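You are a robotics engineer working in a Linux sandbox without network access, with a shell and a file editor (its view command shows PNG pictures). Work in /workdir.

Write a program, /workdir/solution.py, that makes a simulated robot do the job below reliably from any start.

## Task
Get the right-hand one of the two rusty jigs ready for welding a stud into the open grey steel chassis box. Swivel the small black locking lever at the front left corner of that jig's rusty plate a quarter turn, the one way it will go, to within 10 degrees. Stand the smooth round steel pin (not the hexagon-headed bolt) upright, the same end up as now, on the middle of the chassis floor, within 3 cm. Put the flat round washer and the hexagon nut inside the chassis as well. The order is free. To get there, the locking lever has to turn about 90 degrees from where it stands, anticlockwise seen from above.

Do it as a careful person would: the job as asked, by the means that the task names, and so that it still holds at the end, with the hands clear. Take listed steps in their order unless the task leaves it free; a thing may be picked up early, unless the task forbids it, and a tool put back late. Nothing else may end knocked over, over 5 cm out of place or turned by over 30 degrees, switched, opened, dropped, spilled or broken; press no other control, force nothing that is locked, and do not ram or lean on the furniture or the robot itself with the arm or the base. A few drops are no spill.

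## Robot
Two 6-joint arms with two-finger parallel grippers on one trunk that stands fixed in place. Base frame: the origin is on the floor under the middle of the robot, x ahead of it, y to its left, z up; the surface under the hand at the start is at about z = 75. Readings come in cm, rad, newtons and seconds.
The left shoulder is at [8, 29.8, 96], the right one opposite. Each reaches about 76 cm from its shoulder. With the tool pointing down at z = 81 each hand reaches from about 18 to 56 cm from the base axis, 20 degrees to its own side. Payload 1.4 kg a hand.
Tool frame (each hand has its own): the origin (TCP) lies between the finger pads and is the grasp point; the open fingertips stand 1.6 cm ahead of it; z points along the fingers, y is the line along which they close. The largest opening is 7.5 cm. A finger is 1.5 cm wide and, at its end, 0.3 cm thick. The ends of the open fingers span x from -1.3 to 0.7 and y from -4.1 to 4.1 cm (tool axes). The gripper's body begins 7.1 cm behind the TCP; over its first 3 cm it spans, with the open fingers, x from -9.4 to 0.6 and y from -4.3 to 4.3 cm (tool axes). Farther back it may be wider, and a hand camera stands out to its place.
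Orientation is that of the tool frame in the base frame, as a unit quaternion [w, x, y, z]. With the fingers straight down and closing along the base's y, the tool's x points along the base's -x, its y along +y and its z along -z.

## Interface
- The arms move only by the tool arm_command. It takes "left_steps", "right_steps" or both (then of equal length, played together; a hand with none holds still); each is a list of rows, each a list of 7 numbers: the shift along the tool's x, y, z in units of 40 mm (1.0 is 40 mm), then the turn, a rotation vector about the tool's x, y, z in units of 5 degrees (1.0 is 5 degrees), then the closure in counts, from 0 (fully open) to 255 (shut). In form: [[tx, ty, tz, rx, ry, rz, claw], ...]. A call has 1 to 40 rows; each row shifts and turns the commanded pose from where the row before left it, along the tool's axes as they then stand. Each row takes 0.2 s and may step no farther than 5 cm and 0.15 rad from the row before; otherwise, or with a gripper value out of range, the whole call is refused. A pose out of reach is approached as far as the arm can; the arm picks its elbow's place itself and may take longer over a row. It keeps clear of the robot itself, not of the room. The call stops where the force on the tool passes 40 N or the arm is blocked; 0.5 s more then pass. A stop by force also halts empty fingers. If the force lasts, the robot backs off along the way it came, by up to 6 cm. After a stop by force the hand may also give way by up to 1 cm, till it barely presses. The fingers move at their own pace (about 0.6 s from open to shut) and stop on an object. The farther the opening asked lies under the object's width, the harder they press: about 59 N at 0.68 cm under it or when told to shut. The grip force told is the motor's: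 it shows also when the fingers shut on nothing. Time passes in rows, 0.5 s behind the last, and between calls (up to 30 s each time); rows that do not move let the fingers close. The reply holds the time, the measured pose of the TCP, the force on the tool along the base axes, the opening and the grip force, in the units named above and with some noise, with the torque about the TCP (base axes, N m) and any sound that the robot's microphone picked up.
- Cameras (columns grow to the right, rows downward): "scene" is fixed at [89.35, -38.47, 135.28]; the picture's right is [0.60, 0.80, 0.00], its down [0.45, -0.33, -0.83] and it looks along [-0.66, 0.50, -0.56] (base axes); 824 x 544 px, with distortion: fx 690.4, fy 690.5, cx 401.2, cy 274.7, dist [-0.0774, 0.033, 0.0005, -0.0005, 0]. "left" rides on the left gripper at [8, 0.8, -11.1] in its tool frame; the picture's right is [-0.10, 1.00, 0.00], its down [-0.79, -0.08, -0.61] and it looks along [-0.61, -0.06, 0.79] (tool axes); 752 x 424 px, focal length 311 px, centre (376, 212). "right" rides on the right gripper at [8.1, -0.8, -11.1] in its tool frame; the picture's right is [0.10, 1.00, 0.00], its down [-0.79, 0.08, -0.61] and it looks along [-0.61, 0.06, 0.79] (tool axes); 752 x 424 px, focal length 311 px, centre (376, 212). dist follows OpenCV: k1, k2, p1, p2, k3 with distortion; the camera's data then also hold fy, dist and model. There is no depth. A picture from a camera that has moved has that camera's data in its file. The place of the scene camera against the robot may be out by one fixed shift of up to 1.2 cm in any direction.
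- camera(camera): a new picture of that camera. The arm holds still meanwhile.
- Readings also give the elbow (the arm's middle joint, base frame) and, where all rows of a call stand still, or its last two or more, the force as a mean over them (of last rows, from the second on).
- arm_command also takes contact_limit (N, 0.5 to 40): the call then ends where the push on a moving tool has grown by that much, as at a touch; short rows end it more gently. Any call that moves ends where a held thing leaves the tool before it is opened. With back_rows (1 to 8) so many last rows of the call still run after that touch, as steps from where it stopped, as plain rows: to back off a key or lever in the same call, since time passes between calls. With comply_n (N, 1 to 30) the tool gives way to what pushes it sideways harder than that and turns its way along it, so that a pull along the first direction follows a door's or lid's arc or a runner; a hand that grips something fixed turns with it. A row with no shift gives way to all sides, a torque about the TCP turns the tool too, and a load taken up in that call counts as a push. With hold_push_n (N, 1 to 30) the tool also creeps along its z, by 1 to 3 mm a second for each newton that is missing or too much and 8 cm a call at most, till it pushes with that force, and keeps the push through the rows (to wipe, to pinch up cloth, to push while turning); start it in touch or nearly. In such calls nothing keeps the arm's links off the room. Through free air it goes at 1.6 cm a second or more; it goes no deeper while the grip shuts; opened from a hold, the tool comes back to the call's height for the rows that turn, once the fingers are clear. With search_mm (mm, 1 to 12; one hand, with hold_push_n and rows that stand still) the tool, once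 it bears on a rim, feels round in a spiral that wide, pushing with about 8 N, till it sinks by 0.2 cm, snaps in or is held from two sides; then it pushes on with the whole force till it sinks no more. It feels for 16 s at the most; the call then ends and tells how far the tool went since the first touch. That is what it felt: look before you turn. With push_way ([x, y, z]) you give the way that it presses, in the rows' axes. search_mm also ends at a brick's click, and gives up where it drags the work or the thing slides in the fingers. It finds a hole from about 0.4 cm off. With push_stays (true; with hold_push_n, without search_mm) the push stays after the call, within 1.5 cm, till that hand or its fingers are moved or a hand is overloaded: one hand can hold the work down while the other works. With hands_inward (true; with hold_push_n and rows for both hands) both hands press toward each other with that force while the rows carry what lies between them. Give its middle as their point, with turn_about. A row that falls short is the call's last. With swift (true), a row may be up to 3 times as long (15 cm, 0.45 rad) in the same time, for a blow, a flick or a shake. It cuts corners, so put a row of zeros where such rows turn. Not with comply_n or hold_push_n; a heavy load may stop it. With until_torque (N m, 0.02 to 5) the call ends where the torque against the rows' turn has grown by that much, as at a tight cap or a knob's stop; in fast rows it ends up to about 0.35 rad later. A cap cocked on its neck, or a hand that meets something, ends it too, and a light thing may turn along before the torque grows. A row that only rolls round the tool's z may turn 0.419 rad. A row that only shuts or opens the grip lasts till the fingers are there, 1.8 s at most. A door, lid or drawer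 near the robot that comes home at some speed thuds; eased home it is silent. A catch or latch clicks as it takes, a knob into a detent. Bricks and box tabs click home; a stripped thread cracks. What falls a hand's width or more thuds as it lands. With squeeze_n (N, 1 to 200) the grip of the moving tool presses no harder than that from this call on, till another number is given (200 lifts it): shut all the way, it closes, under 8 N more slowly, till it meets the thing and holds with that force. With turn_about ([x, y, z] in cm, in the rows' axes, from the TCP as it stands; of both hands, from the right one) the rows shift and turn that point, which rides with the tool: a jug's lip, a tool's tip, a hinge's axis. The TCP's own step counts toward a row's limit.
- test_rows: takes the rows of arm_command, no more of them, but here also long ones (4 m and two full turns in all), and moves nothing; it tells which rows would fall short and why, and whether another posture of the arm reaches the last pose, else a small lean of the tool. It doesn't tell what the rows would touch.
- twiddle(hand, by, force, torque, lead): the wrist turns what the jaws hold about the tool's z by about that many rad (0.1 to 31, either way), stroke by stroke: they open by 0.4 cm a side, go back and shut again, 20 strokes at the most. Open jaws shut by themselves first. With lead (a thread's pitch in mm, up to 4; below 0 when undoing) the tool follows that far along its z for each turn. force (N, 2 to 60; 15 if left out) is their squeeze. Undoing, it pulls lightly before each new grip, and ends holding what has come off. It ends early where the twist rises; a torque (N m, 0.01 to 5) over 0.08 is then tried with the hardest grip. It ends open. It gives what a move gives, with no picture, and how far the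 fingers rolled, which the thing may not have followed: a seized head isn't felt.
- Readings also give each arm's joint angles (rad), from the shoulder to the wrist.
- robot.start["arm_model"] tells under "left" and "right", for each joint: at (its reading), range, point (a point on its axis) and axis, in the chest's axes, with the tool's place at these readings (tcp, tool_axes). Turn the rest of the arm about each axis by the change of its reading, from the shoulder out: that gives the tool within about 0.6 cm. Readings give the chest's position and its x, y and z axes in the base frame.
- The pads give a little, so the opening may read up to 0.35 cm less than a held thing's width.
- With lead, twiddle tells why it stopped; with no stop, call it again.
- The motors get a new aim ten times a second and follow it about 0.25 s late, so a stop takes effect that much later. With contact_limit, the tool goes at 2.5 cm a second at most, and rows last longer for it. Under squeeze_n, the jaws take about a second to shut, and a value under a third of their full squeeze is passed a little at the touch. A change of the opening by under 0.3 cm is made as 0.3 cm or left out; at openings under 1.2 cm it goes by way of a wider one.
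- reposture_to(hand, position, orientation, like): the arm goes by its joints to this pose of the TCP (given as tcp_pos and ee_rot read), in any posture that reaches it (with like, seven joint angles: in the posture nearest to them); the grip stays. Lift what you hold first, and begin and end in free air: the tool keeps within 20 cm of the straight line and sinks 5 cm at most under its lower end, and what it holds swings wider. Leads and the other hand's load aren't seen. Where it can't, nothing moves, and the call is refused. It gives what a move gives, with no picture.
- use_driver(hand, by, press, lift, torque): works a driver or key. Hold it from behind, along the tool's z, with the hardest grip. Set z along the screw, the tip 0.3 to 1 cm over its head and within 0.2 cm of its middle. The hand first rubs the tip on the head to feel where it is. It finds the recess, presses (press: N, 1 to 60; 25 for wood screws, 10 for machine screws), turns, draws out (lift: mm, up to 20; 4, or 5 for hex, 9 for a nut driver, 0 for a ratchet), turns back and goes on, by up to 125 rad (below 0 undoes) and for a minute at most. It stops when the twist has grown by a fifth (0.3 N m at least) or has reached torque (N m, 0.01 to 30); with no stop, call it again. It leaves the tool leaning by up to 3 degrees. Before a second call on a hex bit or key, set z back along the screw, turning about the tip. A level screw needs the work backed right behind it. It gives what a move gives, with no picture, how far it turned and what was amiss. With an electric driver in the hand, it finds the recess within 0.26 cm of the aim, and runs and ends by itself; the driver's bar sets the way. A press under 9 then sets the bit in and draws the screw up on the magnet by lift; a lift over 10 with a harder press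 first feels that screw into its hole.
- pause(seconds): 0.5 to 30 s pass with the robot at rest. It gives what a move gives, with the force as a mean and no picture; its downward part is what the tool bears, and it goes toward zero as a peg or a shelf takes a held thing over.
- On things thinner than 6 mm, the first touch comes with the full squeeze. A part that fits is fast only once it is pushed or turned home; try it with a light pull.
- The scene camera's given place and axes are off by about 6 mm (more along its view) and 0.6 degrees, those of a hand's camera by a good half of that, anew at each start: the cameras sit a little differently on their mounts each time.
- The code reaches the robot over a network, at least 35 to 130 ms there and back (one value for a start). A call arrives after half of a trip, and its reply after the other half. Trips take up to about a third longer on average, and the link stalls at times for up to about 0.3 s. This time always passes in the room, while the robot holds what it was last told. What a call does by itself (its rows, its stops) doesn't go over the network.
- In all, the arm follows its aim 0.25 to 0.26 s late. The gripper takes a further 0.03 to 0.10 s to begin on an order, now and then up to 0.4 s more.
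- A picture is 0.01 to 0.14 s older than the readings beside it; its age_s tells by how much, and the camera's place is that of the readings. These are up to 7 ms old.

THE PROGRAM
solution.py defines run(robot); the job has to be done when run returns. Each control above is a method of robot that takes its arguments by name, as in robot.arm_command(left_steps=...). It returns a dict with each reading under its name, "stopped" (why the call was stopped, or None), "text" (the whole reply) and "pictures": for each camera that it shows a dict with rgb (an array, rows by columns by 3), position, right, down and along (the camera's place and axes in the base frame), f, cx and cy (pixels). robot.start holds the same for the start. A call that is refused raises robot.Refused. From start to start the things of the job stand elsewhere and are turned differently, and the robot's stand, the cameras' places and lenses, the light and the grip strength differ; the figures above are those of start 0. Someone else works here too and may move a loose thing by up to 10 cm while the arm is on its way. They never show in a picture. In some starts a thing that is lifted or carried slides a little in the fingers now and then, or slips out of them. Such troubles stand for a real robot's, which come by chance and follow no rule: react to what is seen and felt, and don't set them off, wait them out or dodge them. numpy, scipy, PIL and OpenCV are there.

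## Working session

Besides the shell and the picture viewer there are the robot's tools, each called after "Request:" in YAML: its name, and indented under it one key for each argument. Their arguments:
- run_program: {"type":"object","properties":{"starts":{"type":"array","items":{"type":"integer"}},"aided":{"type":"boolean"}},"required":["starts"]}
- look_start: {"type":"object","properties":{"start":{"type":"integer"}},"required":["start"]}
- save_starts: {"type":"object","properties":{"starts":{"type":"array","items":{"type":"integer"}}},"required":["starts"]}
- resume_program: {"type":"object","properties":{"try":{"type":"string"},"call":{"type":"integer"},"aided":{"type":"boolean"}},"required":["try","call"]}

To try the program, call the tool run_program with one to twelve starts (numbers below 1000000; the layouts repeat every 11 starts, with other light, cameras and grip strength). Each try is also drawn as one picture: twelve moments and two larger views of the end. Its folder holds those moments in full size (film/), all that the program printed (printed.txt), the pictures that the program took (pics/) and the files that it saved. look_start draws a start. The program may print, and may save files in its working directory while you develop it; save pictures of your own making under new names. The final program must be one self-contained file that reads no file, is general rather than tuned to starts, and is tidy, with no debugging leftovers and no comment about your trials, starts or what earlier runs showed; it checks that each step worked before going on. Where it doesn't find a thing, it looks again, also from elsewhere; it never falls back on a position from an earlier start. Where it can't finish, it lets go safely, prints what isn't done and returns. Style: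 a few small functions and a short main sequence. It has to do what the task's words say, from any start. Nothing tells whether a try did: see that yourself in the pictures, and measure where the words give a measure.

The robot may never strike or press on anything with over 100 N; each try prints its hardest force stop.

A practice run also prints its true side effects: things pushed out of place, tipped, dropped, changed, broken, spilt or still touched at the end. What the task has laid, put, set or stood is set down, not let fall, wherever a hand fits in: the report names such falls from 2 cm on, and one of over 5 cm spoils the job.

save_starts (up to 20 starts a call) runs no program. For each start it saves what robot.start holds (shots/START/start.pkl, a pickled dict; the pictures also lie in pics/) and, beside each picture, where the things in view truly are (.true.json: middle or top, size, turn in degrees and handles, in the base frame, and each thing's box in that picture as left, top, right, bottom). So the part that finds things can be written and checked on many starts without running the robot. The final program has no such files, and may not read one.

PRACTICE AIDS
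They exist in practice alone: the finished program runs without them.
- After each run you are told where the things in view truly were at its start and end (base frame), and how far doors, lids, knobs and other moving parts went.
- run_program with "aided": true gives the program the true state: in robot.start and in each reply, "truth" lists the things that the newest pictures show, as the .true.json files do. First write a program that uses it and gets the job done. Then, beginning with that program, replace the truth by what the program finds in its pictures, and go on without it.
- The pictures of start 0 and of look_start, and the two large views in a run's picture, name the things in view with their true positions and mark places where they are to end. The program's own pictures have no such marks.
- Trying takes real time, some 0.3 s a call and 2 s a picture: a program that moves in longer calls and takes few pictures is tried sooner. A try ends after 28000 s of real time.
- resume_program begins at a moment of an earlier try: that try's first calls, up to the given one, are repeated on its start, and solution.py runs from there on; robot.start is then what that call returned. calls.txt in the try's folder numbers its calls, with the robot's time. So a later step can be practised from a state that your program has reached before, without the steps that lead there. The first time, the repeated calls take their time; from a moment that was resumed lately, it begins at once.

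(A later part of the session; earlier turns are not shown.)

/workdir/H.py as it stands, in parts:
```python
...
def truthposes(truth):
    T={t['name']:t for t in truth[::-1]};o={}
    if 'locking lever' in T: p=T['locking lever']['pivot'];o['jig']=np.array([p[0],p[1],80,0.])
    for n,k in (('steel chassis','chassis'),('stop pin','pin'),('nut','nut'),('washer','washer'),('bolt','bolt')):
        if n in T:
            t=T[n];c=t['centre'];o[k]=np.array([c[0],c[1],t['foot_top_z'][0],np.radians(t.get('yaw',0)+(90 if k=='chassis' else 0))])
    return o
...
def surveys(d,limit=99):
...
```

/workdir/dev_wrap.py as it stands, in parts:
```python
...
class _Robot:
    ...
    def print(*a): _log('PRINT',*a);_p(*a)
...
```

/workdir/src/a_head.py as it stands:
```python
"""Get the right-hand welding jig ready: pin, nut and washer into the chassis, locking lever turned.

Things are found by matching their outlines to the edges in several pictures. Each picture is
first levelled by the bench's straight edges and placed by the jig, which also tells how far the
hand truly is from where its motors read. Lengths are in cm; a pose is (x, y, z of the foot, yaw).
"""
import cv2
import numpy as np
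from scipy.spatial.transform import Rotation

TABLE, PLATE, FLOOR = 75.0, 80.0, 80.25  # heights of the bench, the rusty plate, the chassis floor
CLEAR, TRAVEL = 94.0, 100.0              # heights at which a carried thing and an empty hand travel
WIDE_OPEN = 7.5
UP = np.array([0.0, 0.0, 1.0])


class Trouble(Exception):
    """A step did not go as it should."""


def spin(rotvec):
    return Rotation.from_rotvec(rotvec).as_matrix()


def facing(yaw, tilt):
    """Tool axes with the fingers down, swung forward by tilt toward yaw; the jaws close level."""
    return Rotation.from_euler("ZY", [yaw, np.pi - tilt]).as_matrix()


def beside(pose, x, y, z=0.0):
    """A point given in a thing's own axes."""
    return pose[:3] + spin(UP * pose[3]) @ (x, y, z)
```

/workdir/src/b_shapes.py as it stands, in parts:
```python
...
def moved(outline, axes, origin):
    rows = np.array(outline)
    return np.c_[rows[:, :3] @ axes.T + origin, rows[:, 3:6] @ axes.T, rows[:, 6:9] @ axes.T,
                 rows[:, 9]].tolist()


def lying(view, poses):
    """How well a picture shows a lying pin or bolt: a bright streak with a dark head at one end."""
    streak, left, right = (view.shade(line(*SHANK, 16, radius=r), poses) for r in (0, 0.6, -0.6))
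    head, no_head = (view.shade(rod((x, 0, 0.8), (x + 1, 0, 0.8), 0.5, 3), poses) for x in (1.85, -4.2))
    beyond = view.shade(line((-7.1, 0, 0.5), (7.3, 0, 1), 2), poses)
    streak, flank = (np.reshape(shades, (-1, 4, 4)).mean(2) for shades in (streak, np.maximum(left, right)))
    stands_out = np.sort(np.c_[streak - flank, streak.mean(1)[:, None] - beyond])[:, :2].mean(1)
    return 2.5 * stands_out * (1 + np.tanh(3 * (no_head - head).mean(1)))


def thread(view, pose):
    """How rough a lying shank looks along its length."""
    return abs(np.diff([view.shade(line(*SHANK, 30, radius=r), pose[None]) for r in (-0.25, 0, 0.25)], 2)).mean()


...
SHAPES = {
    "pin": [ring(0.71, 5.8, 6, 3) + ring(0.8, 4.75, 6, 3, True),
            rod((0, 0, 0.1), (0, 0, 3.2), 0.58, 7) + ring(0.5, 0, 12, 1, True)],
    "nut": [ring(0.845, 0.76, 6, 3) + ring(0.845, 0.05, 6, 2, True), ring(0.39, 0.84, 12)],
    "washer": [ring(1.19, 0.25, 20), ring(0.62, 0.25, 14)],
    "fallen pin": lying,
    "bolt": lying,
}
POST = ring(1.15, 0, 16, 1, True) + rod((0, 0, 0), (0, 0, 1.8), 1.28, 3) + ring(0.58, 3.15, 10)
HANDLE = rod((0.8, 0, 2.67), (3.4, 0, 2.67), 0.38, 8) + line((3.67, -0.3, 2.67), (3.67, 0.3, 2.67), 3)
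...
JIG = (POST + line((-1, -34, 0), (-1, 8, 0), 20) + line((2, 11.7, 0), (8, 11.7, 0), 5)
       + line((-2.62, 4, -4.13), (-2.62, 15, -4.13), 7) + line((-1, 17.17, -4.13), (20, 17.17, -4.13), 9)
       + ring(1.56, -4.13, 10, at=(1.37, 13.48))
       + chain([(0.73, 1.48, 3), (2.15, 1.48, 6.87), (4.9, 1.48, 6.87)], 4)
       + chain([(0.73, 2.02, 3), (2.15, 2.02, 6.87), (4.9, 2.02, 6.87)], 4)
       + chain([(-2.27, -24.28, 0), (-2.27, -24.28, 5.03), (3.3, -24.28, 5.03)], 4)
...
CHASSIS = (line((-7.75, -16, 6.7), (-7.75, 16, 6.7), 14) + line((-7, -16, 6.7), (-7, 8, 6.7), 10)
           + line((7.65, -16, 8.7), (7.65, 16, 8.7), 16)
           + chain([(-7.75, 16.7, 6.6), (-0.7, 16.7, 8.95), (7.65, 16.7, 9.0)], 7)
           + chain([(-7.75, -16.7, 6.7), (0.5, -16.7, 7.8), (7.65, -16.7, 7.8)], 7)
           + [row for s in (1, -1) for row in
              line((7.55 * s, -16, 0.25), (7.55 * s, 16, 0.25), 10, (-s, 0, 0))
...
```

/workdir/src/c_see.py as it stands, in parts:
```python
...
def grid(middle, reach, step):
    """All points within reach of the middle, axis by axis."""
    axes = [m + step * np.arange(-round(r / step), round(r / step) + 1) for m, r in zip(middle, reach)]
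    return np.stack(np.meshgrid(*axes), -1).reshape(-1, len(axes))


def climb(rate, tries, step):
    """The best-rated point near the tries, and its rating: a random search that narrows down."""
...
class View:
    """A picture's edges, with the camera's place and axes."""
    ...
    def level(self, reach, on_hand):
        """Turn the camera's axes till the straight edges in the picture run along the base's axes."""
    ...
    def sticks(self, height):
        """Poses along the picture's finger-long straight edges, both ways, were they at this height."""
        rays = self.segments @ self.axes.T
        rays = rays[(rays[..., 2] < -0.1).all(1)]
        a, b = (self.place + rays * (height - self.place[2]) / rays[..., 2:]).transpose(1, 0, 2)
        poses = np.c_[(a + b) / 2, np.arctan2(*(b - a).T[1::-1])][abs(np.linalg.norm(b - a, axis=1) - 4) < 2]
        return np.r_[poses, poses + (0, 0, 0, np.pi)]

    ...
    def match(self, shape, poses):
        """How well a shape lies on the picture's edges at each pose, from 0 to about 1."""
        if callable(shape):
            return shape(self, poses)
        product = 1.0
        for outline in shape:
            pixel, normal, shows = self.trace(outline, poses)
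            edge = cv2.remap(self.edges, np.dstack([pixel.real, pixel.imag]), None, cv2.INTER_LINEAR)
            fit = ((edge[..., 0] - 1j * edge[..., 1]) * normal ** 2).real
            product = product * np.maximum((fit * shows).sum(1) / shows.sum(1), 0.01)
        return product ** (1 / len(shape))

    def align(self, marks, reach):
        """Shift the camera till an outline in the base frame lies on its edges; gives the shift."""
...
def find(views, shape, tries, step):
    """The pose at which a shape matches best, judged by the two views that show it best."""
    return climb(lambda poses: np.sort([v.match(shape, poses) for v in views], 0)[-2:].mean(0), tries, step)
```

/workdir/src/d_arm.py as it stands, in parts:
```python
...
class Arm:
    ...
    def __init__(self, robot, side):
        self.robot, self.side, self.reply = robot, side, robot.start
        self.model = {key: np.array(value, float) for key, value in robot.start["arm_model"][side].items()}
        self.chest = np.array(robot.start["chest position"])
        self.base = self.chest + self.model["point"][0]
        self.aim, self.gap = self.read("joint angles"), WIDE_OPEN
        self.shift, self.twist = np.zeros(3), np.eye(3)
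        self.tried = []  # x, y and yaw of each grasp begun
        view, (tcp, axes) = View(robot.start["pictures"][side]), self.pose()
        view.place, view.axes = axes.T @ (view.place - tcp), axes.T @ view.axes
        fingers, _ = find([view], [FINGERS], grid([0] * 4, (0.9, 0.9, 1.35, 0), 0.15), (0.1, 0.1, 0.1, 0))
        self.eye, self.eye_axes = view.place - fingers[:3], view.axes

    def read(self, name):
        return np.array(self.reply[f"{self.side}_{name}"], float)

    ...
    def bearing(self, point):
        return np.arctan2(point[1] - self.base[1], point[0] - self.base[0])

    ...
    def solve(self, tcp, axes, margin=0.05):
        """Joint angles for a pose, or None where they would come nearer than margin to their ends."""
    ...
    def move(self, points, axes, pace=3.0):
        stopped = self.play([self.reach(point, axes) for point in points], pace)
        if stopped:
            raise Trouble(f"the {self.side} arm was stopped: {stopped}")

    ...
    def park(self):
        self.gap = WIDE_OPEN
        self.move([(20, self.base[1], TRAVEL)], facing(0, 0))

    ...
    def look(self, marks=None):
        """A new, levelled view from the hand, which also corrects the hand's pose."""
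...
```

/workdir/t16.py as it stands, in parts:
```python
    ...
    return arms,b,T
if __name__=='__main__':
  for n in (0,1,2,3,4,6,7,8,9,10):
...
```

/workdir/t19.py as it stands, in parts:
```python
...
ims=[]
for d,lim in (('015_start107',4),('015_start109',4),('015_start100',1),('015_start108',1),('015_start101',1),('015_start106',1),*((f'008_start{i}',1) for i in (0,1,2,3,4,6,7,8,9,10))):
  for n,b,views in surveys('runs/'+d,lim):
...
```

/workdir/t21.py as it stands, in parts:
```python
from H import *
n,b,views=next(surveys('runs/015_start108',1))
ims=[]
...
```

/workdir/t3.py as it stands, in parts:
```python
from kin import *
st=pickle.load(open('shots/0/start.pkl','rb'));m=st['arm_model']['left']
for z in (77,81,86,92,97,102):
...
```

View /workdir/v/m.png

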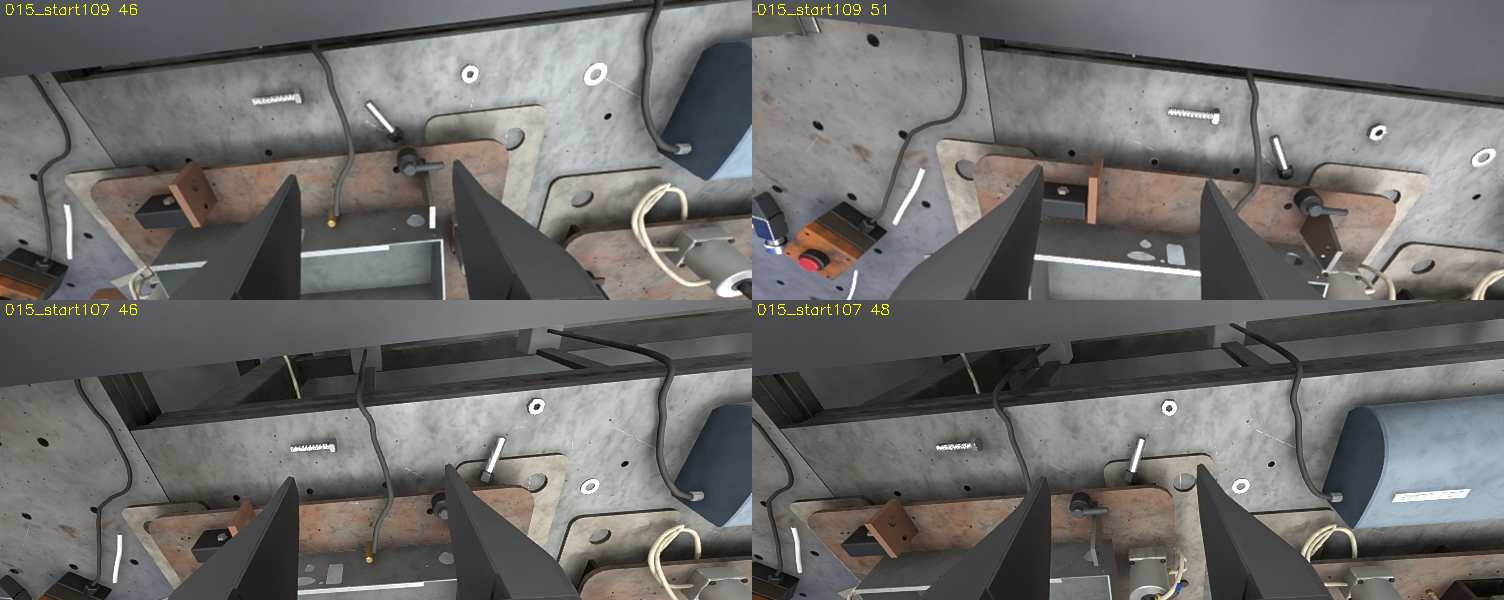

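```bash
cd /workdir && cp -r src src_old && python3 - <<'E'
import re
s=open('src/b_shapes.py').read()
a=s.index('def thread');b=s.index('SHANK = ')
s=s[:a]+s[b:]
s=s.replace('''    "bolt": lying,\n''','')
open('src/b_shapes.py','w').write(s)
s=open('src/a_head.py').read()
s=s.replace('import cv2\n','from collections import namedtuple\nfrom itertools import product\n\nimport cv2\n')
open('src/a_head.py','w').write(s)
s=open('src/c_see.py').read()
s=s.replace('''        product = 1.0
''','''        joint = 1.0
''').replace('product = product * np.max','joint = joint * np.max').replace('return product **','return joint **')
open('src/c_see.py','w').write(s)
E
cat > src/e_bench.py <<'E'
# ---- The bench

# Blocks to keep clear of, as (x from, x to, y from, y to, top).
PLATES = [(-1, 40, -39, 11.7, 0), (14.6, 40, 22, 60, 0),
          (-2.6, 40, 2.7, 17.2, -4.1), (-0.3, 40, -45, -32.5, -4.1), (7.7, 40, 20.3, 35, -4.1)]
FITTINGS = [(-1.3, 1.3, -1.3, 1.3, 3.2), (0.2, 4.9, 1.5, 2, 6.9), (6, 7, -8, -7, 4.5),    # post, stops
            (-2.3, 3.3, -24.3, -23.4, 5), (1.4, 4, -31, -24.8, 3),
            (8.1, 15, 4.4, 11, 7), (9.8, 18, 6.2, 9.2, 13), (5, 20, -38, -31, 11.7),      # clamps
            (-11, -6, -9, -7, -3), (-6, 6, -9, -7, 2.3), (-11, -3, -41, -39, -4.3),       # leads
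            (-11, 0, 25.5, 28.5, -4.3), (-7.5, 5.5, 31.7, 55, 3.6)]                       # pedal
WALLS = [(-7.8, -7, -16.8, 16.8, 6.7), (7.5, 7.8, -16.8, 16.8, 9),
         (-7.8, 7.8, 16.5, 16.8, 9), (-7.8, 7.8, -16.8, -16.5, 9)]
TRUNK = [(-15, 16.2, -43, 43, 87.4)]
BULK = {"pin": (-0.9, 0.9, -0.9, 0.9, 5.8), "fallen pin": (-2.9, 2.9, -0.8, 0.8, 1.6),
        "nut": (-0.9, 0.9, -0.9, 0.9, 0.9), "washer": (-1.2, 1.2, -1.2, 1.2, 0.3),
        "bolt": (-2.9, 2.9, -0.8, 0.8, 1.7)}
LEAST_MATCH = {"washer": 0.55, "nut": 0.45, "pin": 0.38}


def within(pose, points):
    """Points of the base frame in a thing's own axes."""
    return (points - pose[:3]) @ spin(UP * pose[3])


def overlook(arm, spot, height, tilt):
    """Bring the hand to where its camera has a spot in view."""
    yaw = arm.bearing(spot)
    arm.move([beside(np.r_[spot[:2], height, yaw], -9, 0)], facing(yaw, tilt))


class Bench:
    """Where the jig, its lever, the chassis and the loose things are, as last seen."""

    def __init__(self):
        self.jig = self.lever = self.chassis = self.marks = None
        self.things = {}

    def survey(self, robot, arms, sidestep):
        """Look from all round and find everything anew."""
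        views = []
        for arm in arms:
            arm.shift = np.zeros(3)
            for y in (0.3 * arm.base[1], 0.8 * arm.base[1]):
                arm.move([(21, y + sidestep, TRAVEL)], facing(0, 0))
                views.append(arm.look())
            arm.park()
        self.find_jig(views)
        views.append(View(robot.camera(camera="scene")["pictures"]["scene"]))
        views[-1].level(0.04, False)
        self.marks = moved(JIG, np.eye(3), self.jig[:3])
        for view in views:
            view.align(self.marks, 3)
        self.find_chassis(views, beside(self.jig, 15, -13))
        self.marks += moved(CHASSIS, spin(UP * self.chassis[3]), self.chassis[:3])
        for arm in arms:
            overlook(arm, self.chassis + (0, sidestep, 0, 0), TRAVEL, 0)
            views.append(arm.look(self.marks))
            arm.park()
        self.find_lever(views)
        bolt, self.things = self.things.get("bolt", np.zeros(4)), {}
        self.find_standing(views)
        self.find_lying(views, bolt)

    def find_jig(self, views):
        everywhere = grid((35, 8, PLATE, 0), (15, 22, 1, 0), 0.5)
        sightings = [find([view], [JIG], everywhere, (0.3, 0.3, 0.3, 0)) for view in views]
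        sightings = [pose for pose, match in sightings if match > 0.4]
        if not sightings:
            raise Trouble("the jig is not to be seen")
        self.jig = np.r_[np.median(sightings, 0)[:2], PLATE, 0]

    def find_chassis(self, views, near):
        tries = [grid((*near, yaw), (11, 11, 0, 0), 0.5) for yaw in np.arange(-0.6, 0.61, 0.05)]
        pose, match = find(views, [CHASSIS], np.concatenate(tries), (0.3, 0.3, 0, 0.02))
        if match < 0.35:
            raise Trouble("the chassis is not to be seen")
        self.chassis = pose

    def find_lever(self, views):
        tries = grid(self.jig + (0, 0, 0, 0.75 * np.pi), (0, 0, 0, 1), 0.02)
        self.lever, _ = find(views, [HANDLE], tries, (0, 0, 0, 0.02))

    def find_standing(self, views):
        tries = grid(self.jig + (8, -3, 0, 0), (19, 42, 0, 0), 0.3)
        tries[:, 2] = self.ground(tries[:, :3])
        tries[:, 3] = np.random.default_rng(0).uniform(0, np.pi / 3, len(tries))
        for name, least in LEAST_MATCH.items():
            pose, match = find(views, SHAPES[name], tries, (0.15, 0.15, 0.03, 0.3))
            if match > least:
                self.things[name] = pose
                tries = tries[apart(tries, pose) > 1.6]

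    def find_lying(self, views, bolt):
        """Find the bolt, and the pin if it is not upright: it is smoother, and not where the bolt lay."""
        tries = np.concatenate([view.sticks(ground + 0.6) for view in views for ground in (TABLE, PLATE)])
        tries = np.repeat(tries[(abs(tries[:, :2] - self.jig[:2] - (7, -3)) < (18, 35)).all(1)], 40, 0)
        tries[:, :2] += np.random.default_rng(0).normal(0, 0.5, (len(tries), 2))
        tries[:, 2] = self.ground(tries[:, :3])
        found = []
        for _ in range(1 if "pin" in self.things else 2):
            pose, match = find(views, lying, tries, (0.2, 0.2, 0.1, 0.05))
            tries = tries[apart(tries, pose) > 2.5]
            if match > 0.6:
                found.append((match - 2 * (apart(pose, bolt) < 2), pose))
        for name, (_, pose) in zip(("bolt", "fallen pin"), sorted(found, key=lambda pair: pair[0])):
            self.things[name] = pose

    def ground(self, points):
        """The height of the surface under each point."""
        x, y, _ = within(self.jig, points).T
        over = [(x > x0) & (x < x1) & (y > y0) & (y < y1) for x0, x1, y0, y1, _ in PLATES]
        return np.select([self.inside(points), *over], [FLOOR, *(PLATE + block[4] for block in PLATES)], TABLE)

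    def inside(self, points):
        return (abs(within(self.chassis, points)[..., :2]) < (7.6, 16.6)).all(-1)

    def room(self, points, but, foot):
        """How far the points stay from everything that rises above the height foot, but for one thing."""
        groups = [(self.jig, PLATES + FITTINGS), (self.chassis, WALLS), (np.zeros(4), TRUNK),
                  (self.lever, [(0, 3.7, -0.4, 0.4, 3.1)])]
        groups += [(pose, [BULK[name]]) for name, pose in self.things.items() if name != but]
        gaps = []
        for pose, blocks in groups:
            (x, y, z), (x0, x1, y0, y1, top) = within(pose, points).T[..., None], np.transpose(blocks)
            gaps.extend(np.max([x0 - x, x - x1, y0 - y, y - y1, z - top], 0).min(0)[pose[2] + top > foot + 0.15])
        return min(gaps)

    def done(self):
        """The parts of the job that the pictures show as done."""
        done = {name for name, pose in self.things.items() if self.inside(pose[:3])}
        if "pin" in done and apart(self.things["pin"], self.chassis) > 2.3:
            done.remove("pin")
        if abs(self.lever[3] - np.pi) < np.radians(7):
            done.add("lever")
        return done


E
cat >> src/a_head.py <<'E'
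def apart(a, b):
    """The level distance between places."""
    return np.linalg.norm(a[..., :2] - b[..., :2], axis=-1)


E
cat > t22.py <<'E'
from H import *
import H
from multiprocessing import Pool
def gfind(views, shape, tries, step):
    return climb(lambda poses: np.sqrt(np.sort([v.match(shape, poses) for v in views], 0)[-2:].clip(0.01)).mean(0)**2, tries, step)
def hfind(views, shape, tries, step):
    return climb(lambda poses: np.exp(np.log(np.sort([v.match(shape, poses) for v in views], 0)[-2:].clip(0.01)).mean(0)), tries, step)
def job(a):
  d,lim=a;out=[]
  for n,b,views in surveys('runs/'+d,lim):
    s='%s %d'%(d,n)
    for f in (find,hfind):
      tries=np.concatenate([v.sticks(h+.6) for v in views for h in (TABLE,PLATE)])
      tries=tries[(abs(within(b.jig,tries[:,:3])[:,:2]-(7,-3))<(18,35)).all(1)]
      tries=np.repeat(tries,40,0);tries[:,:2]+=np.random.default_rng(0).normal(0,.5,(len(tries),2));tries[:,2]=b.ground(tries[:,:3])
      s+=' ||'
      for k in range(3):
        p,m=f(views,lying,tries,(.2,.2,.1,.05))
        tries=tries[apart(tries,p)>2.5]
        s+=' (%.0f,%.0f,%.0f) %.2f'%(*(p-b.jig)[:3],m)
    out.append(s)
  return out
if __name__=='__main__':
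  with Pool(6) as P:
    for o in P.map(job,(('015_start107',4),('015_start109',4),('015_start100',2),('015_start108',2),('015_start101',1),('015_start106',2),*((f'008_start{i}',1) for i in (0,1,2,3,4,6,7,8,9,10)))): print('\n'.join(o))
E
nproc; time python3 t22.py
```

```text
2
015_start107 23 || (-7,-15,-5) 1.34 (21,-34,0) 1.40 (0,-30,-0) 1.10 || (-7,-15,-5) 1.33 (15,-31,-0) 1.08 (15,12,-4) 0.44
015_start107 61 || (-3,7,-5) 2.17 (-7,-15,-5) 1.32 (0,-30,0) 1.11 || (-3,7,-5) 2.16 (-7,-15,-5) 1.31 (14,-30,0) 0.79
015_start107 84 || (-3,7,-4) 2.06 (-7,-15,-5) 1.31 (0,-30,0) 1.11 || (-3,7,-4) 2.08 (-7,-15,-5) 1.31 (17,-35,-0) 0.71
015_start107 107 || (-3,7,-5) 2.23 (-7,-15,-5) 1.39 (21,-35,-0) 1.37 || (-3,7,-5) 2.22 (-7,-15,-5) 1.40 (10,7,0) 0.81
015_start109 23 || (-7,-14,-5) 1.35 (24,-33,0) 1.00 (22,3,0) 0.89 || (-7,-14,-5) 1.34 (13,-25,0) 0.72 (10,7,-0) 0.72
015_start109 61 || (-3,-2,-5) 2.19 (-7,-14,-5) 1.30 (23,-33,-0) 0.97 || (-3,-2,-5) 2.19 (-7,-14,-5) 1.30 (15,32,-0) 0.80
015_start109 84 || (-3,-2,-5) 2.16 (-7,-13,-5) 1.29 (23,-33,-0) 0.99 || (-3,-2,-5) 2.16 (-7,-14,-5) 1.27 (16,32,0) 0.79
015_start109 107 || (-3,-2,-5) 2.09 (-7,-14,-5) 1.27 (23,-33,-0) 0.99 || (-3,-2,-5) 2.09 (-7,-14,-5) 1.26 (16,32,-0) 0.75
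015_start100 23 || (-7,-26,-5) 1.29 (23,4,-0) 0.87 (24,-31,0) 0.81 || (-7,-26,-5) 1.30 (14,-35,0) 0.82 (23,4,0) 0.13
015_start100 215 || (-7,-27,-5) 1.34 (14,-34,0) 0.86 (24,-32,-0) 0.84 || (-7,-27,-5) 1.34 (14,-35,0) 0.69 (24,-32,-0) 0.13
015_start108 23 || (-7,-22,-5) 1.14 (24,-34,-0) 1.03 (13,-26,1) 0.78 || (-7,-21,-5) 1.16 (13,-25,0) 0.90 (16,32,0) 0.60
015_start108 51 || (-7,-22,-5) 1.20 (24,-34,-0) 0.97 (4,-26,0) 0.64 || (-7,-22,-5) 1.20 (16,32,-0) 0.62 (13,8,-0) 0.47
015_start101 23 || (-7,-28,-5) 1.17 (2,-30,0) 1.11 (-3,-32,-5) 1.03 || (-7,-28,-5) 1.17 (15,32,-0) 0.57 (6,14,-4) 0.17
015_start106 23 || (-7,-21,-5) 1.19 (23,-33,-0) 1.11 (18,9,0) 0.89 || (-7,-21,-5) 1.19 (-3,5,-4) 0.33 (23,-33,-0) 0.15
015_start106 130 || (-7,-21,-5) 1.31 (22,-33,-0) 1.09 (4,13,-4) 0.50 || (-7,-20,-5) 1.32 (9,17,-5) 0.26 (23,-33,0) 0.15
008_start0 23 || (-7,-19,-5) 1.21 (1,-26,-0) 1.14 (-4,-24,-5) 1.06 || (-7,-19,-5) 1.21 (5,-28,-0) 0.36 (18,14,-4) 0.36
008_start1 23 || (-7,-27,-5) 1.22 (24,-30,0) 1.15 (4,-27,0) 0.88 || (-7,-27,-5) 1.22 (15,32,-0) 0.71 (14,-35,-0) 0.45
008_start2 23 || (-7,-28,-5) 1.15 (23,-2,0) 1.04 (-7,-30,-5) 0.75 || (-7,-28,-5) 1.14 (-7,-30,-5) 0.74 (9,16,-4) 0.15
008_start3 23 || (-7,-19,-5) 1.18 (23,-30,-0) 0.98 (15,-34,-0) 0.76 || (-7,-19,-5) 1.18 (15,-34,0) 0.82 (15,-37,0) 0.38
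008_start4 23 || (-7,-22,-5) 1.02 (9,7,0) 0.87 (15,-36,-0) 0.85 || (-7,-22,-5) 1.01 (10,7,0) 0.78 (15,-36,0) 0.80
008_start6 23 || (-7,-11,-5) 1.32 (23,-34,0) 1.08 (3,-5,0) 0.79 || (-7,-11,-5) 1.32 (23,-35,0) 0.29 (23,5,0) 0.58
008_start7 23 || (-7,-20,-5) 1.10 (11,12,-4) 0.61 (5,13,-5) 0.52 || (-7,-20,-5) 1.11 (-7,-23,-5) 0.49 (11,8,-0) 0.34
008_start8 23 || (-7,-15,-5) 1.21 (4,-26,0) 0.80 (7,-0,0) 0.69 || (-7,-15,-5) 1.20 (7,-0,-0) 0.25 (16,12,-4) 0.49
008_start9 23 || (-7,-22,-5) 1.21 (24,-35,0) 1.02 (13,-26,0) 0.95 || (-7,-22,-5) 1.20 (13,-26,0) 0.94 (16,32,0) 0.81
008_start10 23 || (-7,-14,-5) 1.32 (23,-33,-0) 1.05 (4,-4,0) 0.73 || (-7,-14,-5) 1.32 (13,-36,-0) 0.63 (15,31,0) 0.54
real	2m32.044s
user	4m53.757s
sys	0m2.067s
```

```bash
cd /workdir && python3 - <<'E'
s=open('src/b_shapes.py').read()
s=s.replace('''    return 2.5 * stands_out * (1 + np.tanh(3 * (no_head - head).mean(1)))''','''    return 1 + np.log(np.maximum(stands_out * (1 + np.tanh(3 * (no_head - head).mean(1))), 0.004)) / 2''')
open('src/b_shapes.py','w').write(s)
s=open('src/e_bench.py').read()
s=s.replace('''            if match > 0.6:
                found.append((match - 2 * (apart(pose, bolt) < 2), pose))''','''            if match > 0.46:
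                found.append((match - 0.18 * (apart(pose, bolt) < 2), pose))''')
open('src/e_bench.py','w').write(s)
import pickle,numpy as np
st=pickle.load(open('shots/0/start.pkl','rb'));print(np.array(st['arm_model']['left']['range']))
E
mv src/f_job.py src/g_job.py
cat > src/f_plan.py <<'E'
# ---- Planning

# A way to hold a thing: its width there, how far along its x, the fingertips' height above its foot
# and how far the thing rises above them.
Hold = namedtuple("Hold", "thing width along height depth")
UPRIGHT = {"pin": Hold("pin", 1.6, 0, 4.2, 1.6), "nut": Hold("nut", 1.6, 0, 0, 0.8),
           "washer": Hold("washer", 2.4, 0, 0, 0.3)}
BY_CAP, BY_ENDS = Hold("fallen pin", 1.6, 2.35, 0, 1.6), Hold("fallen pin", 5.8, 0, 0, 1.2)
BY_SHANK = [Hold("fallen pin", 1.15, along, 0, 1.2) for along in (0, -1.2, -2.4)]
LYING_SLOPE = np.radians(3)
TILTS, ALL_ROUND = np.radians(np.arange(0, 41, 5)), np.radians(np.arange(0, 360, 7.5))

# A finger along the tool's z: how far back its x reaches, and its thickness.
FINGER = [(1.6, -0.6, 0.3), (0.8, -1.2, 0.5), (0, -1.8, 0.7), (-1.5, -2.9, 1), (-3.3, -4.3, 1.6),
          (-4.8, -6.3, 2.3), (-6.3, -9.4, 2.3)]
PAD = np.array([(x, 0, z) for z in np.linspace(-1.4, 1.6, 31) for x in np.arange(0.6, 0.67 * z - 1.75, -0.1)])
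BODY = np.r_[grid((-4.4, 0, -7.1), (5, 4.5, 0), 1.1), grid((6.7, 0, -12), (4, 2, 2), 2),
             grid((-5, 0, -14), (7, 3.5, 0), 3.5)]


def hand(gap):
    """Points all over the hand, in the tool's axes."""
    return np.r_[BODY, [(0, 0, 1.6)], [(x, side * (gap / 2 + out), z) for z, back, thick in FINGER
                                       for x in np.linspace(back, 0.6, 6) for out in (0, thick) for side in (1, -1)]]


class Grasp:
    """How an arm's hand stands at a thing: turned against it by turn, and swung forward by tilt."""

    def __init__(self, arm, hold, pose, turn, tilt):
        self.arm, self.hold, self.pose, self.turn, self.tilt = arm, hold, pose, turn, tilt
        self.axes = facing(pose[3] + turn, tilt)
        self.heading = np.exp(1j * (pose[3] + turn))

    def tcp(self):
        pad = PAD @ self.axes.T
        tip = pad[:, 2].min()
        middle = pad[pad[:, 2] < tip + self.hold.depth].mean(0)
        return beside(self.pose, self.hold.along, 0, self.hold.height) - (*middle[:2], tip)

    def room(self, bench, points):
        return bench.room(points, self.hold.thing, self.pose[2])

    def outline(self):
        return self.tcp() + hand(self.hold.width + 1.3) @ self.axes.T

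    def cost(self, bench):
        """Low where the hand has room and an easy posture, and has not tried the like before."""
        arm, thing = self.arm, self.hold.thing
        cost = 4 * np.exp(-2 * self.room(bench, self.outline())) + 0.02 * apart(self.pose, arm.base)
        cost += abs(self.tilt) + 0.3 * abs(np.angle(self.heading / np.exp(1j * arm.bearing(self.pose))))
        if self.pose is bench.things.get(thing):
            sightline = np.linspace(self.pose[:3] + UP, self.tcp() + 3 * UP + self.axes @ arm.eye, 20)
            cost += self.room(bench, sightline) < 0
            cost += 0.6 * abs(np.sin(3 * self.turn)) * (thing != "washer")
            cost += sum(np.exp(-apart(self.pose, old.pose) ** 2 / 4 - 6 * abs(self.heading - old.heading) ** 2)
                        for old in arm.tried)
        return cost

    def in_reach(self):
        return all(self.arm.solve(self.tcp() + UP * z, self.axes, 0.1) is not None for z in (0, 2))


def ranked(bench, *choices):
    """The grasps that are possible with these arms, holds, poses, turns and tilts, each with its cost, best first."""
    grasps = [Grasp(*choice) for choice in product(*choices)]
    grasps = [g for g in grasps if (g.heading / np.exp(1j * g.arm.bearing(g.pose))).real > -0.4]
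    costs = [grasp.cost(bench) for grasp in grasps]
    return ((costs[i], grasps[i]) for i in np.argsort(costs) if costs[i] < 8 and grasps[i].in_reach())


def best(bench, *choices):
    return next(ranked(bench, *choices), (np.inf, None))
E
cat > t23.py <<'E'
from H import *
import H,t16
rng=np.random.default_rng(1)
import json
class R: pass
def setup(n):
    st=pickle.load(open(f'shots/{n}/start.pkl','rb'));r=R();r.start=st
    tr=[]
    for f in glob.glob(f'shots/{n}/pics/*.true.json'):
        d=json.load(open(f));tr+=d if isinstance(d,list) else d['things']
    tr=[t for t in tr if t.get('centre',[0,0])[1]>-60]
    T=truthposes(tr);arms=[Arm(r,s) for s in('left','right')]
    b=Bench();b.jig=T['jig'];b.chassis=T['chassis'];b.lever=b.jig+(0,0,0,np.pi/2);b.things={k:T[k] for k in BULK if k in T}
    if n==9: b.things.setdefault('pin',np.array([20.3,0,75,0]))
    return arms,b,T
def show(c,g,b): return 'none' if g is None else '%s c%.1f w%.1f a%.1f at(%.0f,%.0f) yaw%.0f turn%.0f t%.0f room%.1f'%(g.arm.side[0],c,g.hold.width,g.hold.along,*(g.pose-b.jig)[:2],np.angle(g.heading,1),np.degrees(g.turn),np.degrees(g.tilt),g.room(b,g.outline()))
if __name__=='__main__':
  for n in (0,1,2,3,4,6,7,8,9,10):
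    arms,b,T=setup(n);p=b.things.pop('pin');t0=time.time()
    spots=[b.jig+(x,y,-5,yaw) for x in (-7.5,-6) for y in range(-30,24,3) for yaw in (np.pi/2,-np.pi/2)]
    L=list(ranked(b,arms,[BY_CAP],spots,[0],[-np.pi/6]))
    print(n,b.jig[:2],'pin',(p-b.jig)[:2],len(L),[show(*l,b) for l in L[:2]],'%.1fs'%(time.time()-t0))
    spots=[np.r_[beside(b.chassis,x,y,.25),b.chassis[3]+yaw] for x in (-2,0,2) for y in range(-12,13,3) for yaw in np.radians([80,90,100,-80,-90,-100])]
    print('   in chassis',show(*best(b,arms,[BY_CAP],spots,[0],[-np.pi/6]),b))
    print('   stand',show(*best(b,arms,[UPRIGHT['pin']],[b.chassis+(0,0,.25,0)],ALL_ROUND,[np.radians(57)]),b))
E
python3 t23.py
```

```text
[[-2.58309  3.01942]
 [-1.53589  2.05949]
 [ 0.       0.     ]
 [ 0.03491  3.05433]
 [-1.53589  1.53589]
 [ 0.03491  3.10669]
 [-2.05949  2.05949]]
0 [34.8 12.3] pin [-5.8 -3.1] 19 ['l c1.6 w1.6 a2.4 at(-8,18) yaw-90 turn0 t-30 room1.5', 'l c2.2 w1.6 a2.4 at(-8,21) yaw-90 turn0 t-30 room0.8'] 0.5s
   in chassis none
   stand r c2.3 w1.6 a0.0 at(15,-14) yaw0 turn0 t57 room2.1
1 [34.8  7.3] pin [ -3.6 -11.4] 18 ['l c1.5 w1.6 a2.4 at(-8,15) yaw-90 turn0 t-30 room1.5', 'l c1.5 w1.6 a2.4 at(-8,18) yaw-90 turn0 t-30 room1.5'] 0.5s
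   in chassis r c2.0 w1.6 a2.4 at(17,-26) yaw100 turn0 t-30 room2.0
   stand r c2.2 w1.6 a0.0 at(15,-14) yaw0 turn0 t57 room2.1
2 [34.8 12.3] pin [ -6.3 -21.2] 21 ['l c1.6 w1.6 a2.4 at(-8,15) yaw-90 turn0 t-30 room1.5', 'l c1.6 w1.6 a2.4 at(-8,18) yaw-90 turn0 t-30 room1.5'] 0.4s
   in chassis none
   stand r c2.3 w1.6 a0.0 at(15,-14) yaw0 turn0 t57 room2.1
3 [34.8  7.3] pin [ -2.7 -12.3] 18 ['r c1.7 w1.6 a2.4 at(-8,-30) yaw-90 turn0 t-30 room1.7', 'l c2.2 w1.6 a2.4 at(-8,21) yaw-90 turn0 t-30 room0.8'] 0.4s
   in chassis r c2.0 w1.6 a2.4 at(17,-26) yaw100 turn0 t-30 room2.0
   stand r c2.2 w1.6 a0.0 at(15,-14) yaw0 turn0 t57 room2.1
4 [34.8  7.3] pin [ -3.3 -24.4] 17 ['l c1.6 w1.6 a2.4 at(-8,21) yaw-90 turn0 t-30 room1.5', 'r c1.7 w1.6 a2.4 at(-8,-30) yaw-90 turn0 t-30 room1.7'] 0.5s
   in chassis r c2.0 w1.6 a2.4 at(17,-26) yaw100 turn0 t-30 room2.0
   stand r c2.2 w1.6 a0.0 at(15,-14) yaw0 turn0 t57 room2.1
6 [34.8 12.3] pin [-6.8  2.4] 19 ['l c1.9 w1.6 a2.4 at(-8,9) yaw90 turn0 t-30 room1.2', 'r c2.1 w1.6 a2.4 at(-8,-30) yaw90 turn0 t-30 room0.8'] 0.5s
   in chassis none
   stand r c2.3 w1.6 a0.0 at(15,-14) yaw0 turn0 t57 room2.1
7 [34.8  7.3] pin [ -2.2 -19.2] 18 ['l c1.6 w1.6 a2.4 at(-8,15) yaw-90 turn0 t-30 room1.4', 'l c1.6 w1.6 a2.4 at(-8,9) yaw-90 turn0 t-30 room1.3'] 0.5s
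   in chassis r c2.2 w1.6 a2.4 at(16,-6) yaw-72 turn0 t-30 room2.6
   stand r c2.2 w1.6 a0.0 at(18,-12) yaw18 turn0 t57 room2.1
8 [34.8 12.3] pin [-5.3  7.2] 19 ['l c1.6 w1.6 a2.4 at(-8,9) yaw-90 turn0 t-30 room1.3', 'l c1.7 w1.6 a2.4 at(-8,21) yaw-90 turn0 t-30 room1.5'] 0.5s
   in chassis none
   stand r c2.3 w1.6 a0.0 at(15,-14) yaw0 turn0 t57 room2.1
9 [29.8  2.3] pin [ -9.5 -16.1] 20 ['l c1.4 w1.6 a2.4 at(-8,21) yaw-90 turn0 t-30 room1.5', 'l c1.4 w1.6 a2.4 at(-8,18) yaw-90 turn0 t-30 room1.5'] 0.4s
   in chassis r c1.7 w1.6 a2.4 at(15,-20) yaw90 turn0 t-30 room2.6
   stand r c2.0 w1.6 a0.0 at(15,-14) yaw0 turn0 t57 room2.1
10 [29.8  7.3] pin [-5.4 -3.6] 15 ['l c1.4 w1.6 a2.4 at(-8,18) yaw-90 turn0 t-30 room1.5', 'l c1.7 w1.6 a2.4 at(-8,15) yaw-90 turn0 t-30 room1.1'] 0.5s
   in chassis r c1.7 w1.6 a2.4 at(15,-26) yaw90 turn0 t-30 room2.6
   stand r c2.1 w1.6 a0.0 at(15,-14) yaw0 turn0 t57 room2.1
```

```bash
cd /workdir && cat > t24.py <<'E'
from t23 import *
from multiprocessing import Pool
def job(n):
    arms,b,T=setup(n);p=b.things.pop('pin');out=[];rng=np.random.default_rng(n)
    for yaw in np.arange(0,6.2,np.pi/4)+rng.uniform(-.4,.4):
        q=np.r_[p[:2]+rng.normal(0,.7,2)+2*np.array([np.cos(yaw),np.sin(yaw)]),75,yaw]
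        if (q-b.jig)[0]<-10.8: continue
        b.things['fallen pin']=q;t0=time.time();tl=np.radians(np.arange(-20,41,10))
        a=best(b,arms,BY_SHANK+[BY_CAP],[q],[0,np.pi],tl)
        e=best(b,arms,[BY_ENDS],[q],[np.pi/2,-np.pi/2],tl)
        s=best(b,arms,BY_SHANK,[q],np.radians([-30,-15,15,30,150,165,195,210]),tl)
        out.append('%d %s %s | %s | %s'%(n,np.r_[(q-b.jig)[:2],np.degrees(yaw)].round(),*[show(*x,b).replace('at(%.0f,%.0f) '%tuple((q-b.jig)[:2]),'') if x is a or a[0]>2.5 else '' for x in (a,e,s)]))
    return out
with Pool(2) as P:
    for o in P.map(job,(0,1,2,3,4,6,7,8,9,10)): print('\n'.join(o))
E
python3 t24.py
```

```text
0 [-4. -2.  6.] none | none | r c2.6 w1.1 a-2.4 yaw156 turn150 t0 room1.0
0 [-4. -2. 51.] l c5.3 w1.1 a0.0 yaw-129 turn180 t10 room-0.0 | r c6.5 w5.8 a0.0 yaw141 turn90 t-10 room-0.0 | r c3.4 w1.1 a-2.4 yaw81 turn30 t0 room0.4
0 [-6. -0. 96.] l c2.0 w1.6 a2.4 yaw-84 turn180 t40 room1.1 |  | 
0 [ -7.  -2. 141.] r c1.5 w1.1 a0.0 yaw141 turn0 t0 room1.6 |  | 
0 [ -9.  -4. 186.] none | r c1.8 w5.8 a0.0 yaw96 turn-90 t0 room1.6 | r c2.5 w1.1 a0.0 yaw171 turn-15 t10 room1.1
0 [ -7.  -6. 231.] none | none | r c3.7 w1.1 a-1.2 yaw81 turn210 t0 room0.3
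0 [ -6.  -6. 276.] l c2.4 w1.1 a-2.4 yaw-84 turn0 t30 room0.7 |  | 
0 [ -5.  -5. 321.] r c1.6 w1.1 a-2.4 yaw141 turn180 t0 room1.4 |  | 
1 [ -1. -11.   1.] none | none | none
1 [-3. -9. 46.] l c4.8 w1.1 a-2.4 yaw-134 turn180 t-20 room0.1 | none | r c3.2 w1.1 a-2.4 yaw76 turn30 t40 room0.7
1 [ -3. -10.  91.] l c6.9 w1.1 a0.0 yaw-89 turn180 t0 room-0.1 | r c5.9 w5.8 a0.0 yaw1 turn-90 t10 room-0.0 | l c5.5 w1.1 a-1.2 yaw-119 turn150 t-20 room0.1
1 [ -5. -10. 136.] none | none | l c7.8 w1.1 a-1.2 yaw-74 turn150 t0 room-0.1
1 [ -5. -11. 181.] none | none | l c4.5 w1.1 a0.0 yaw-149 turn30 t-10 room0.3
1 [ -5. -13. 226.] l c1.4 w1.6 a2.4 yaw-134 turn0 t0 room1.9 |  | 
1 [ -4. -14. 271.] r c5.8 w1.6 a2.4 yaw91 turn180 t0 room-0.1 | none | r c3.6 w1.1 a-2.4 yaw61 turn150 t40 room0.5
1 [ -2. -13. 316.] none | none | none
2 [ -5. -22. -11.] none | none | r c2.0 w1.1 a-2.4 yaw139 turn150 t0 room1.3
2 [ -6. -19.  34.] r c1.7 w1.1 a-1.2 yaw34 turn0 t0 room0.7 |  | 
2 [ -5. -19.  79.] r c1.9 w1.1 a-1.2 yaw79 turn0 t0 room0.6 |  | 
2 [ -7. -19. 124.] r c1.2 w1.1 a-1.2 yaw124 turn0 t0 room1.6 |  | 
2 [ -9. -20. 169.] none | r c1.6 w5.8 a0.0 yaw79 turn-90 t0 room1.4 | r c1.8 w1.1 a-2.4 yaw139 turn-30 t0 room1.6
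2 [ -8. -23. 214.] l c2.1 w1.1 a-2.4 yaw-146 turn0 t-10 room1.0 |  | 
2 [ -7. -23. 259.] r c1.6 w1.1 a-1.2 yaw79 turn180 t-10 room0.9 |  | 
2 [ -5. -22. 304.] r c1.2 w1.1 a-2.4 yaw124 turn180 t0 room1.6 |  | 
3 [ -3. -13. -19.] none | none | l c6.4 w1.1 a-2.4 yaw-49 turn-30 t0 room-0.1
3 [ -1. -12.  26.] l c3.6 w1.1 a-2.4 yaw-154 turn180 t-10 room0.7 | none | l c3.4 w1.1 a-2.4 yaw-139 turn195 t-20 room0.6
3 [ -2. -12.  71.] none | none | l c5.6 w1.1 a-2.4 yaw-139 turn150 t-20 room0.1
3 [ -4. -11. 116.] none | none | r c5.7 w1.1 a0.0 yaw86 turn-30 t30 room0.1
3 [ -2. -11. 161.] none | none | none
3 [ -5. -13. 206.] l c2.4 w1.1 a0.0 yaw-154 turn0 t0 room0.7 |  | 
3 [ -4. -15. 251.] r c3.0 w1.1 a0.0 yaw71 turn180 t40 room0.5 | none | l c2.8 w1.1 a0.0 yaw-139 turn-30 t-10 room0.9
3 [ -2. -14. 296.] none | none | l c6.9 w1.1 a-2.4 yaw-94 turn-30 t0 room-0.1
4 [ -2. -23.  20.] l c6.9 w1.1 a-2.4 yaw-160 turn180 t-10 room-0.0 | none | r c7.7 w1.1 a-2.4 yaw35 turn15 t30 room-0.2
4 [ -2. -24.  65.] none | none | r c7.8 w1.1 a-2.4 yaw50 turn-15 t40 room-0.1
4 [ -4. -23. 110.] r c5.9 w1.1 a0.0 yaw110 turn0 t0 room-0.1 | none | r c6.4 w1.1 a0.0 yaw125 turn15 t0 room-0.1
4 [ -5. -25. 155.] none | none | l c4.8 w1.1 a-1.2 yaw-175 turn30 t-10 room0.3
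4 [ -5. -25. 200.] l c6.1 w1.1 a-2.4 yaw-160 turn0 t-10 room0.1 | none | l c4.5 w1.1 a-1.2 yaw-175 turn-15 t-10 room0.3
4 [ -3. -26. 245.] r c3.0 w1.6 a2.4 yaw65 turn180 t40 room0.5 | none | r c6.5 w1.1 a0.0 yaw50 turn165 t40 room-0.1
4 [ -2. -27. 290.] none | none | none
4 [  0. -27. 335.] none | none | none
6 [-4.  1.  2.] none | none | r c2.8 w1.1 a-2.4 yaw152 turn150 t-10 room1.0
6 [-6.  5. 47.] l c1.3 w1.1 a-2.4 yaw-133 turn180 t0 room1.5 |  | 
6 [-6.  5. 92.] l c1.7 w1.1 a-1.2 yaw-88 turn180 t10 room0.9 |  | 
6 [ -7.   4. 137.] r c1.6 w1.1 a-1.2 yaw137 turn0 t0 room1.4 |  | 
6 [ -8.   2. 182.] l c8.0 w1.1 a-1.2 yaw2 turn180 t0 room-0.3 | l c2.0 w5.8 a0.0 yaw-88 turn90 t10 room1.1 | l c2.0 w1.1 a-2.4 yaw-148 turn30 t0 room1.3
6 [ -9.   0. 227.] l c1.2 w1.1 a-2.4 yaw-133 turn0 t0 room1.5 |  | 
6 [ -6.  -0. 272.] l c1.5 w1.1 a-2.4 yaw-88 turn0 t20 room1.3 |  | 
6 [ -4.   2. 317.] r c1.9 w1.1 a-2.4 yaw137 turn180 t0 room1.1 |  | 
7 [ -0. -19.   6.] none | none | none
7 [ -2. -18.  51.] none | none | r c6.8 w1.1 a-2.4 yaw36 turn-15 t40 room-0.1
7 [ -3. -17.  96.] r c6.9 w1.1 a0.0 yaw96 turn0 t0 room-0.2 | r c7.0 w5.8 a0.0 yaw6 turn-90 t20 room-0.1 | l c6.9 w1.1 a0.0 yaw-54 turn210 t40 room-0.1
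7 [ -3. -18. 141.] r c5.1 w1.1 a0.0 yaw141 turn0 t-10 room0.0 | none | none
7 [ -5. -19. 186.] r c3.7 w1.1 a0.0 yaw6 turn180 t10 room0.2 | none | l c3.7 w1.1 a-1.2 yaw-159 turn15 t0 room0.4
7 [ -3. -21. 231.] none | none | l c7.9 w1.1 a0.0 yaw-144 turn-15 t-20 room-0.2
7 [ -3. -21. 276.] none | none | r c7.8 w1.1 a-1.2 yaw126 turn210 t-20 room-0.2
7 [ -0. -21. 321.] none | none | none
8 [-4.  6. -8.] r c2.4 w1.1 a-1.2 yaw172 turn180 t-10 room1.0 |  | 
8 [-4.  7. 37.] l c2.1 w1.1 a-2.4 yaw37 turn0 t10 room0.7 |  | 
8 [-5.  9. 82.] l c1.8 w1.1 a-2.4 yaw-98 turn180 t10 room0.9 |  | 
8 [ -6.   9. 127.] l c1.5 w1.1 a0.0 yaw-53 turn180 t20 room1.0 |  | 
8 [ -6.   8. 172.] l c3.4 w1.1 a-1.2 yaw-8 turn180 t10 room0.2 | l c6.9 w5.8 a0.0 yaw82 turn-90 t0 room-0.1 | l c2.3 w1.1 a0.0 yaw7 turn195 t0 room0.6
8 [ -7.   7. 217.] l c1.4 w1.1 a0.0 yaw37 turn180 t0 room1.0 |  | 
8 [ -5.   5. 262.] l c4.0 w1.6 a2.4 yaw82 turn180 t-10 room0.2 | r c4.2 w5.8 a0.0 yaw172 turn-90 t-10 room0.4 | l c3.9 w1.1 a0.0 yaw52 turn150 t20 room0.3
8 [ -4.   6. 307.] l c2.2 w1.1 a-2.4 yaw-53 turn0 t40 room0.8 |  | 
9 [ -7. -17.  17.] r c3.8 w1.1 a-1.2 yaw17 turn0 t-10 room0.1 | l c5.7 w5.8 a0.0 yaw-73 turn-90 t10 room0.0 | r c3.5 w1.1 a-2.4 yaw2 turn-15 t-10 room0.3
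9 [ -8. -14.  62.] none | none | l c2.1 w1.1 a0.0 yaw-88 turn210 t0 room1.1
9 [-10. -14. 107.] none | none | r c4.0 w1.1 a-1.2 yaw-43 turn210 t-10 room0.3
9 [ -9. -18. 242.] none | none | r c2.2 w1.1 a-2.4 yaw77 turn195 t0 room0.6
9 [ -7. -17. 287.] l c3.0 w1.1 a-1.2 yaw-73 turn0 t10 room0.4 | none | r c1.6 w1.1 a-1.2 yaw92 turn165 t10 room1.4
9 [ -8. -18. 332.] r c5.1 w1.1 a-2.4 yaw-28 turn0 t-10 room-0.0 | none | r c3.6 w1.1 a-2.4 yaw-13 turn15 t-10 room0.3
10 [-4. -3. 21.] none | none | r c8.0 w1.1 a0.0 yaw171 turn150 t10 room-0.2
10 [-4. -2. 66.] l c3.8 w1.1 a0.0 yaw-114 turn180 t10 room0.2 | none | r c3.1 w1.1 a-2.4 yaw96 turn30 t0 room0.5
10 [ -6.  -1. 111.] l c1.8 w1.1 a0.0 yaw-69 turn180 t10 room0.7 |  | 
10 [ -7.  -2. 156.] none | none | r c4.3 w1.1 a-2.4 yaw126 turn-30 t10 room0.3
10 [ -8.  -5. 201.] none | none | l c7.2 w1.1 a-2.4 yaw-129 turn30 t30 room-0.0
10 [ -7.  -6. 246.] l c5.5 w1.1 a-2.4 yaw-114 turn0 t20 room-0.0 | none | r c2.4 w1.1 a-1.2 yaw96 turn210 t-10 room0.8
10 [ -5.  -6. 291.] r c3.0 w1.1 a-2.4 yaw111 turn180 t10 room0.8 | none | r c3.1 w1.1 a-2.4 yaw96 turn165 t10 room1.0
10 [ -4.  -4. 336.] none | none | r c5.9 w1.1 a0.0 yaw126 turn150 t0 room-0.0
```

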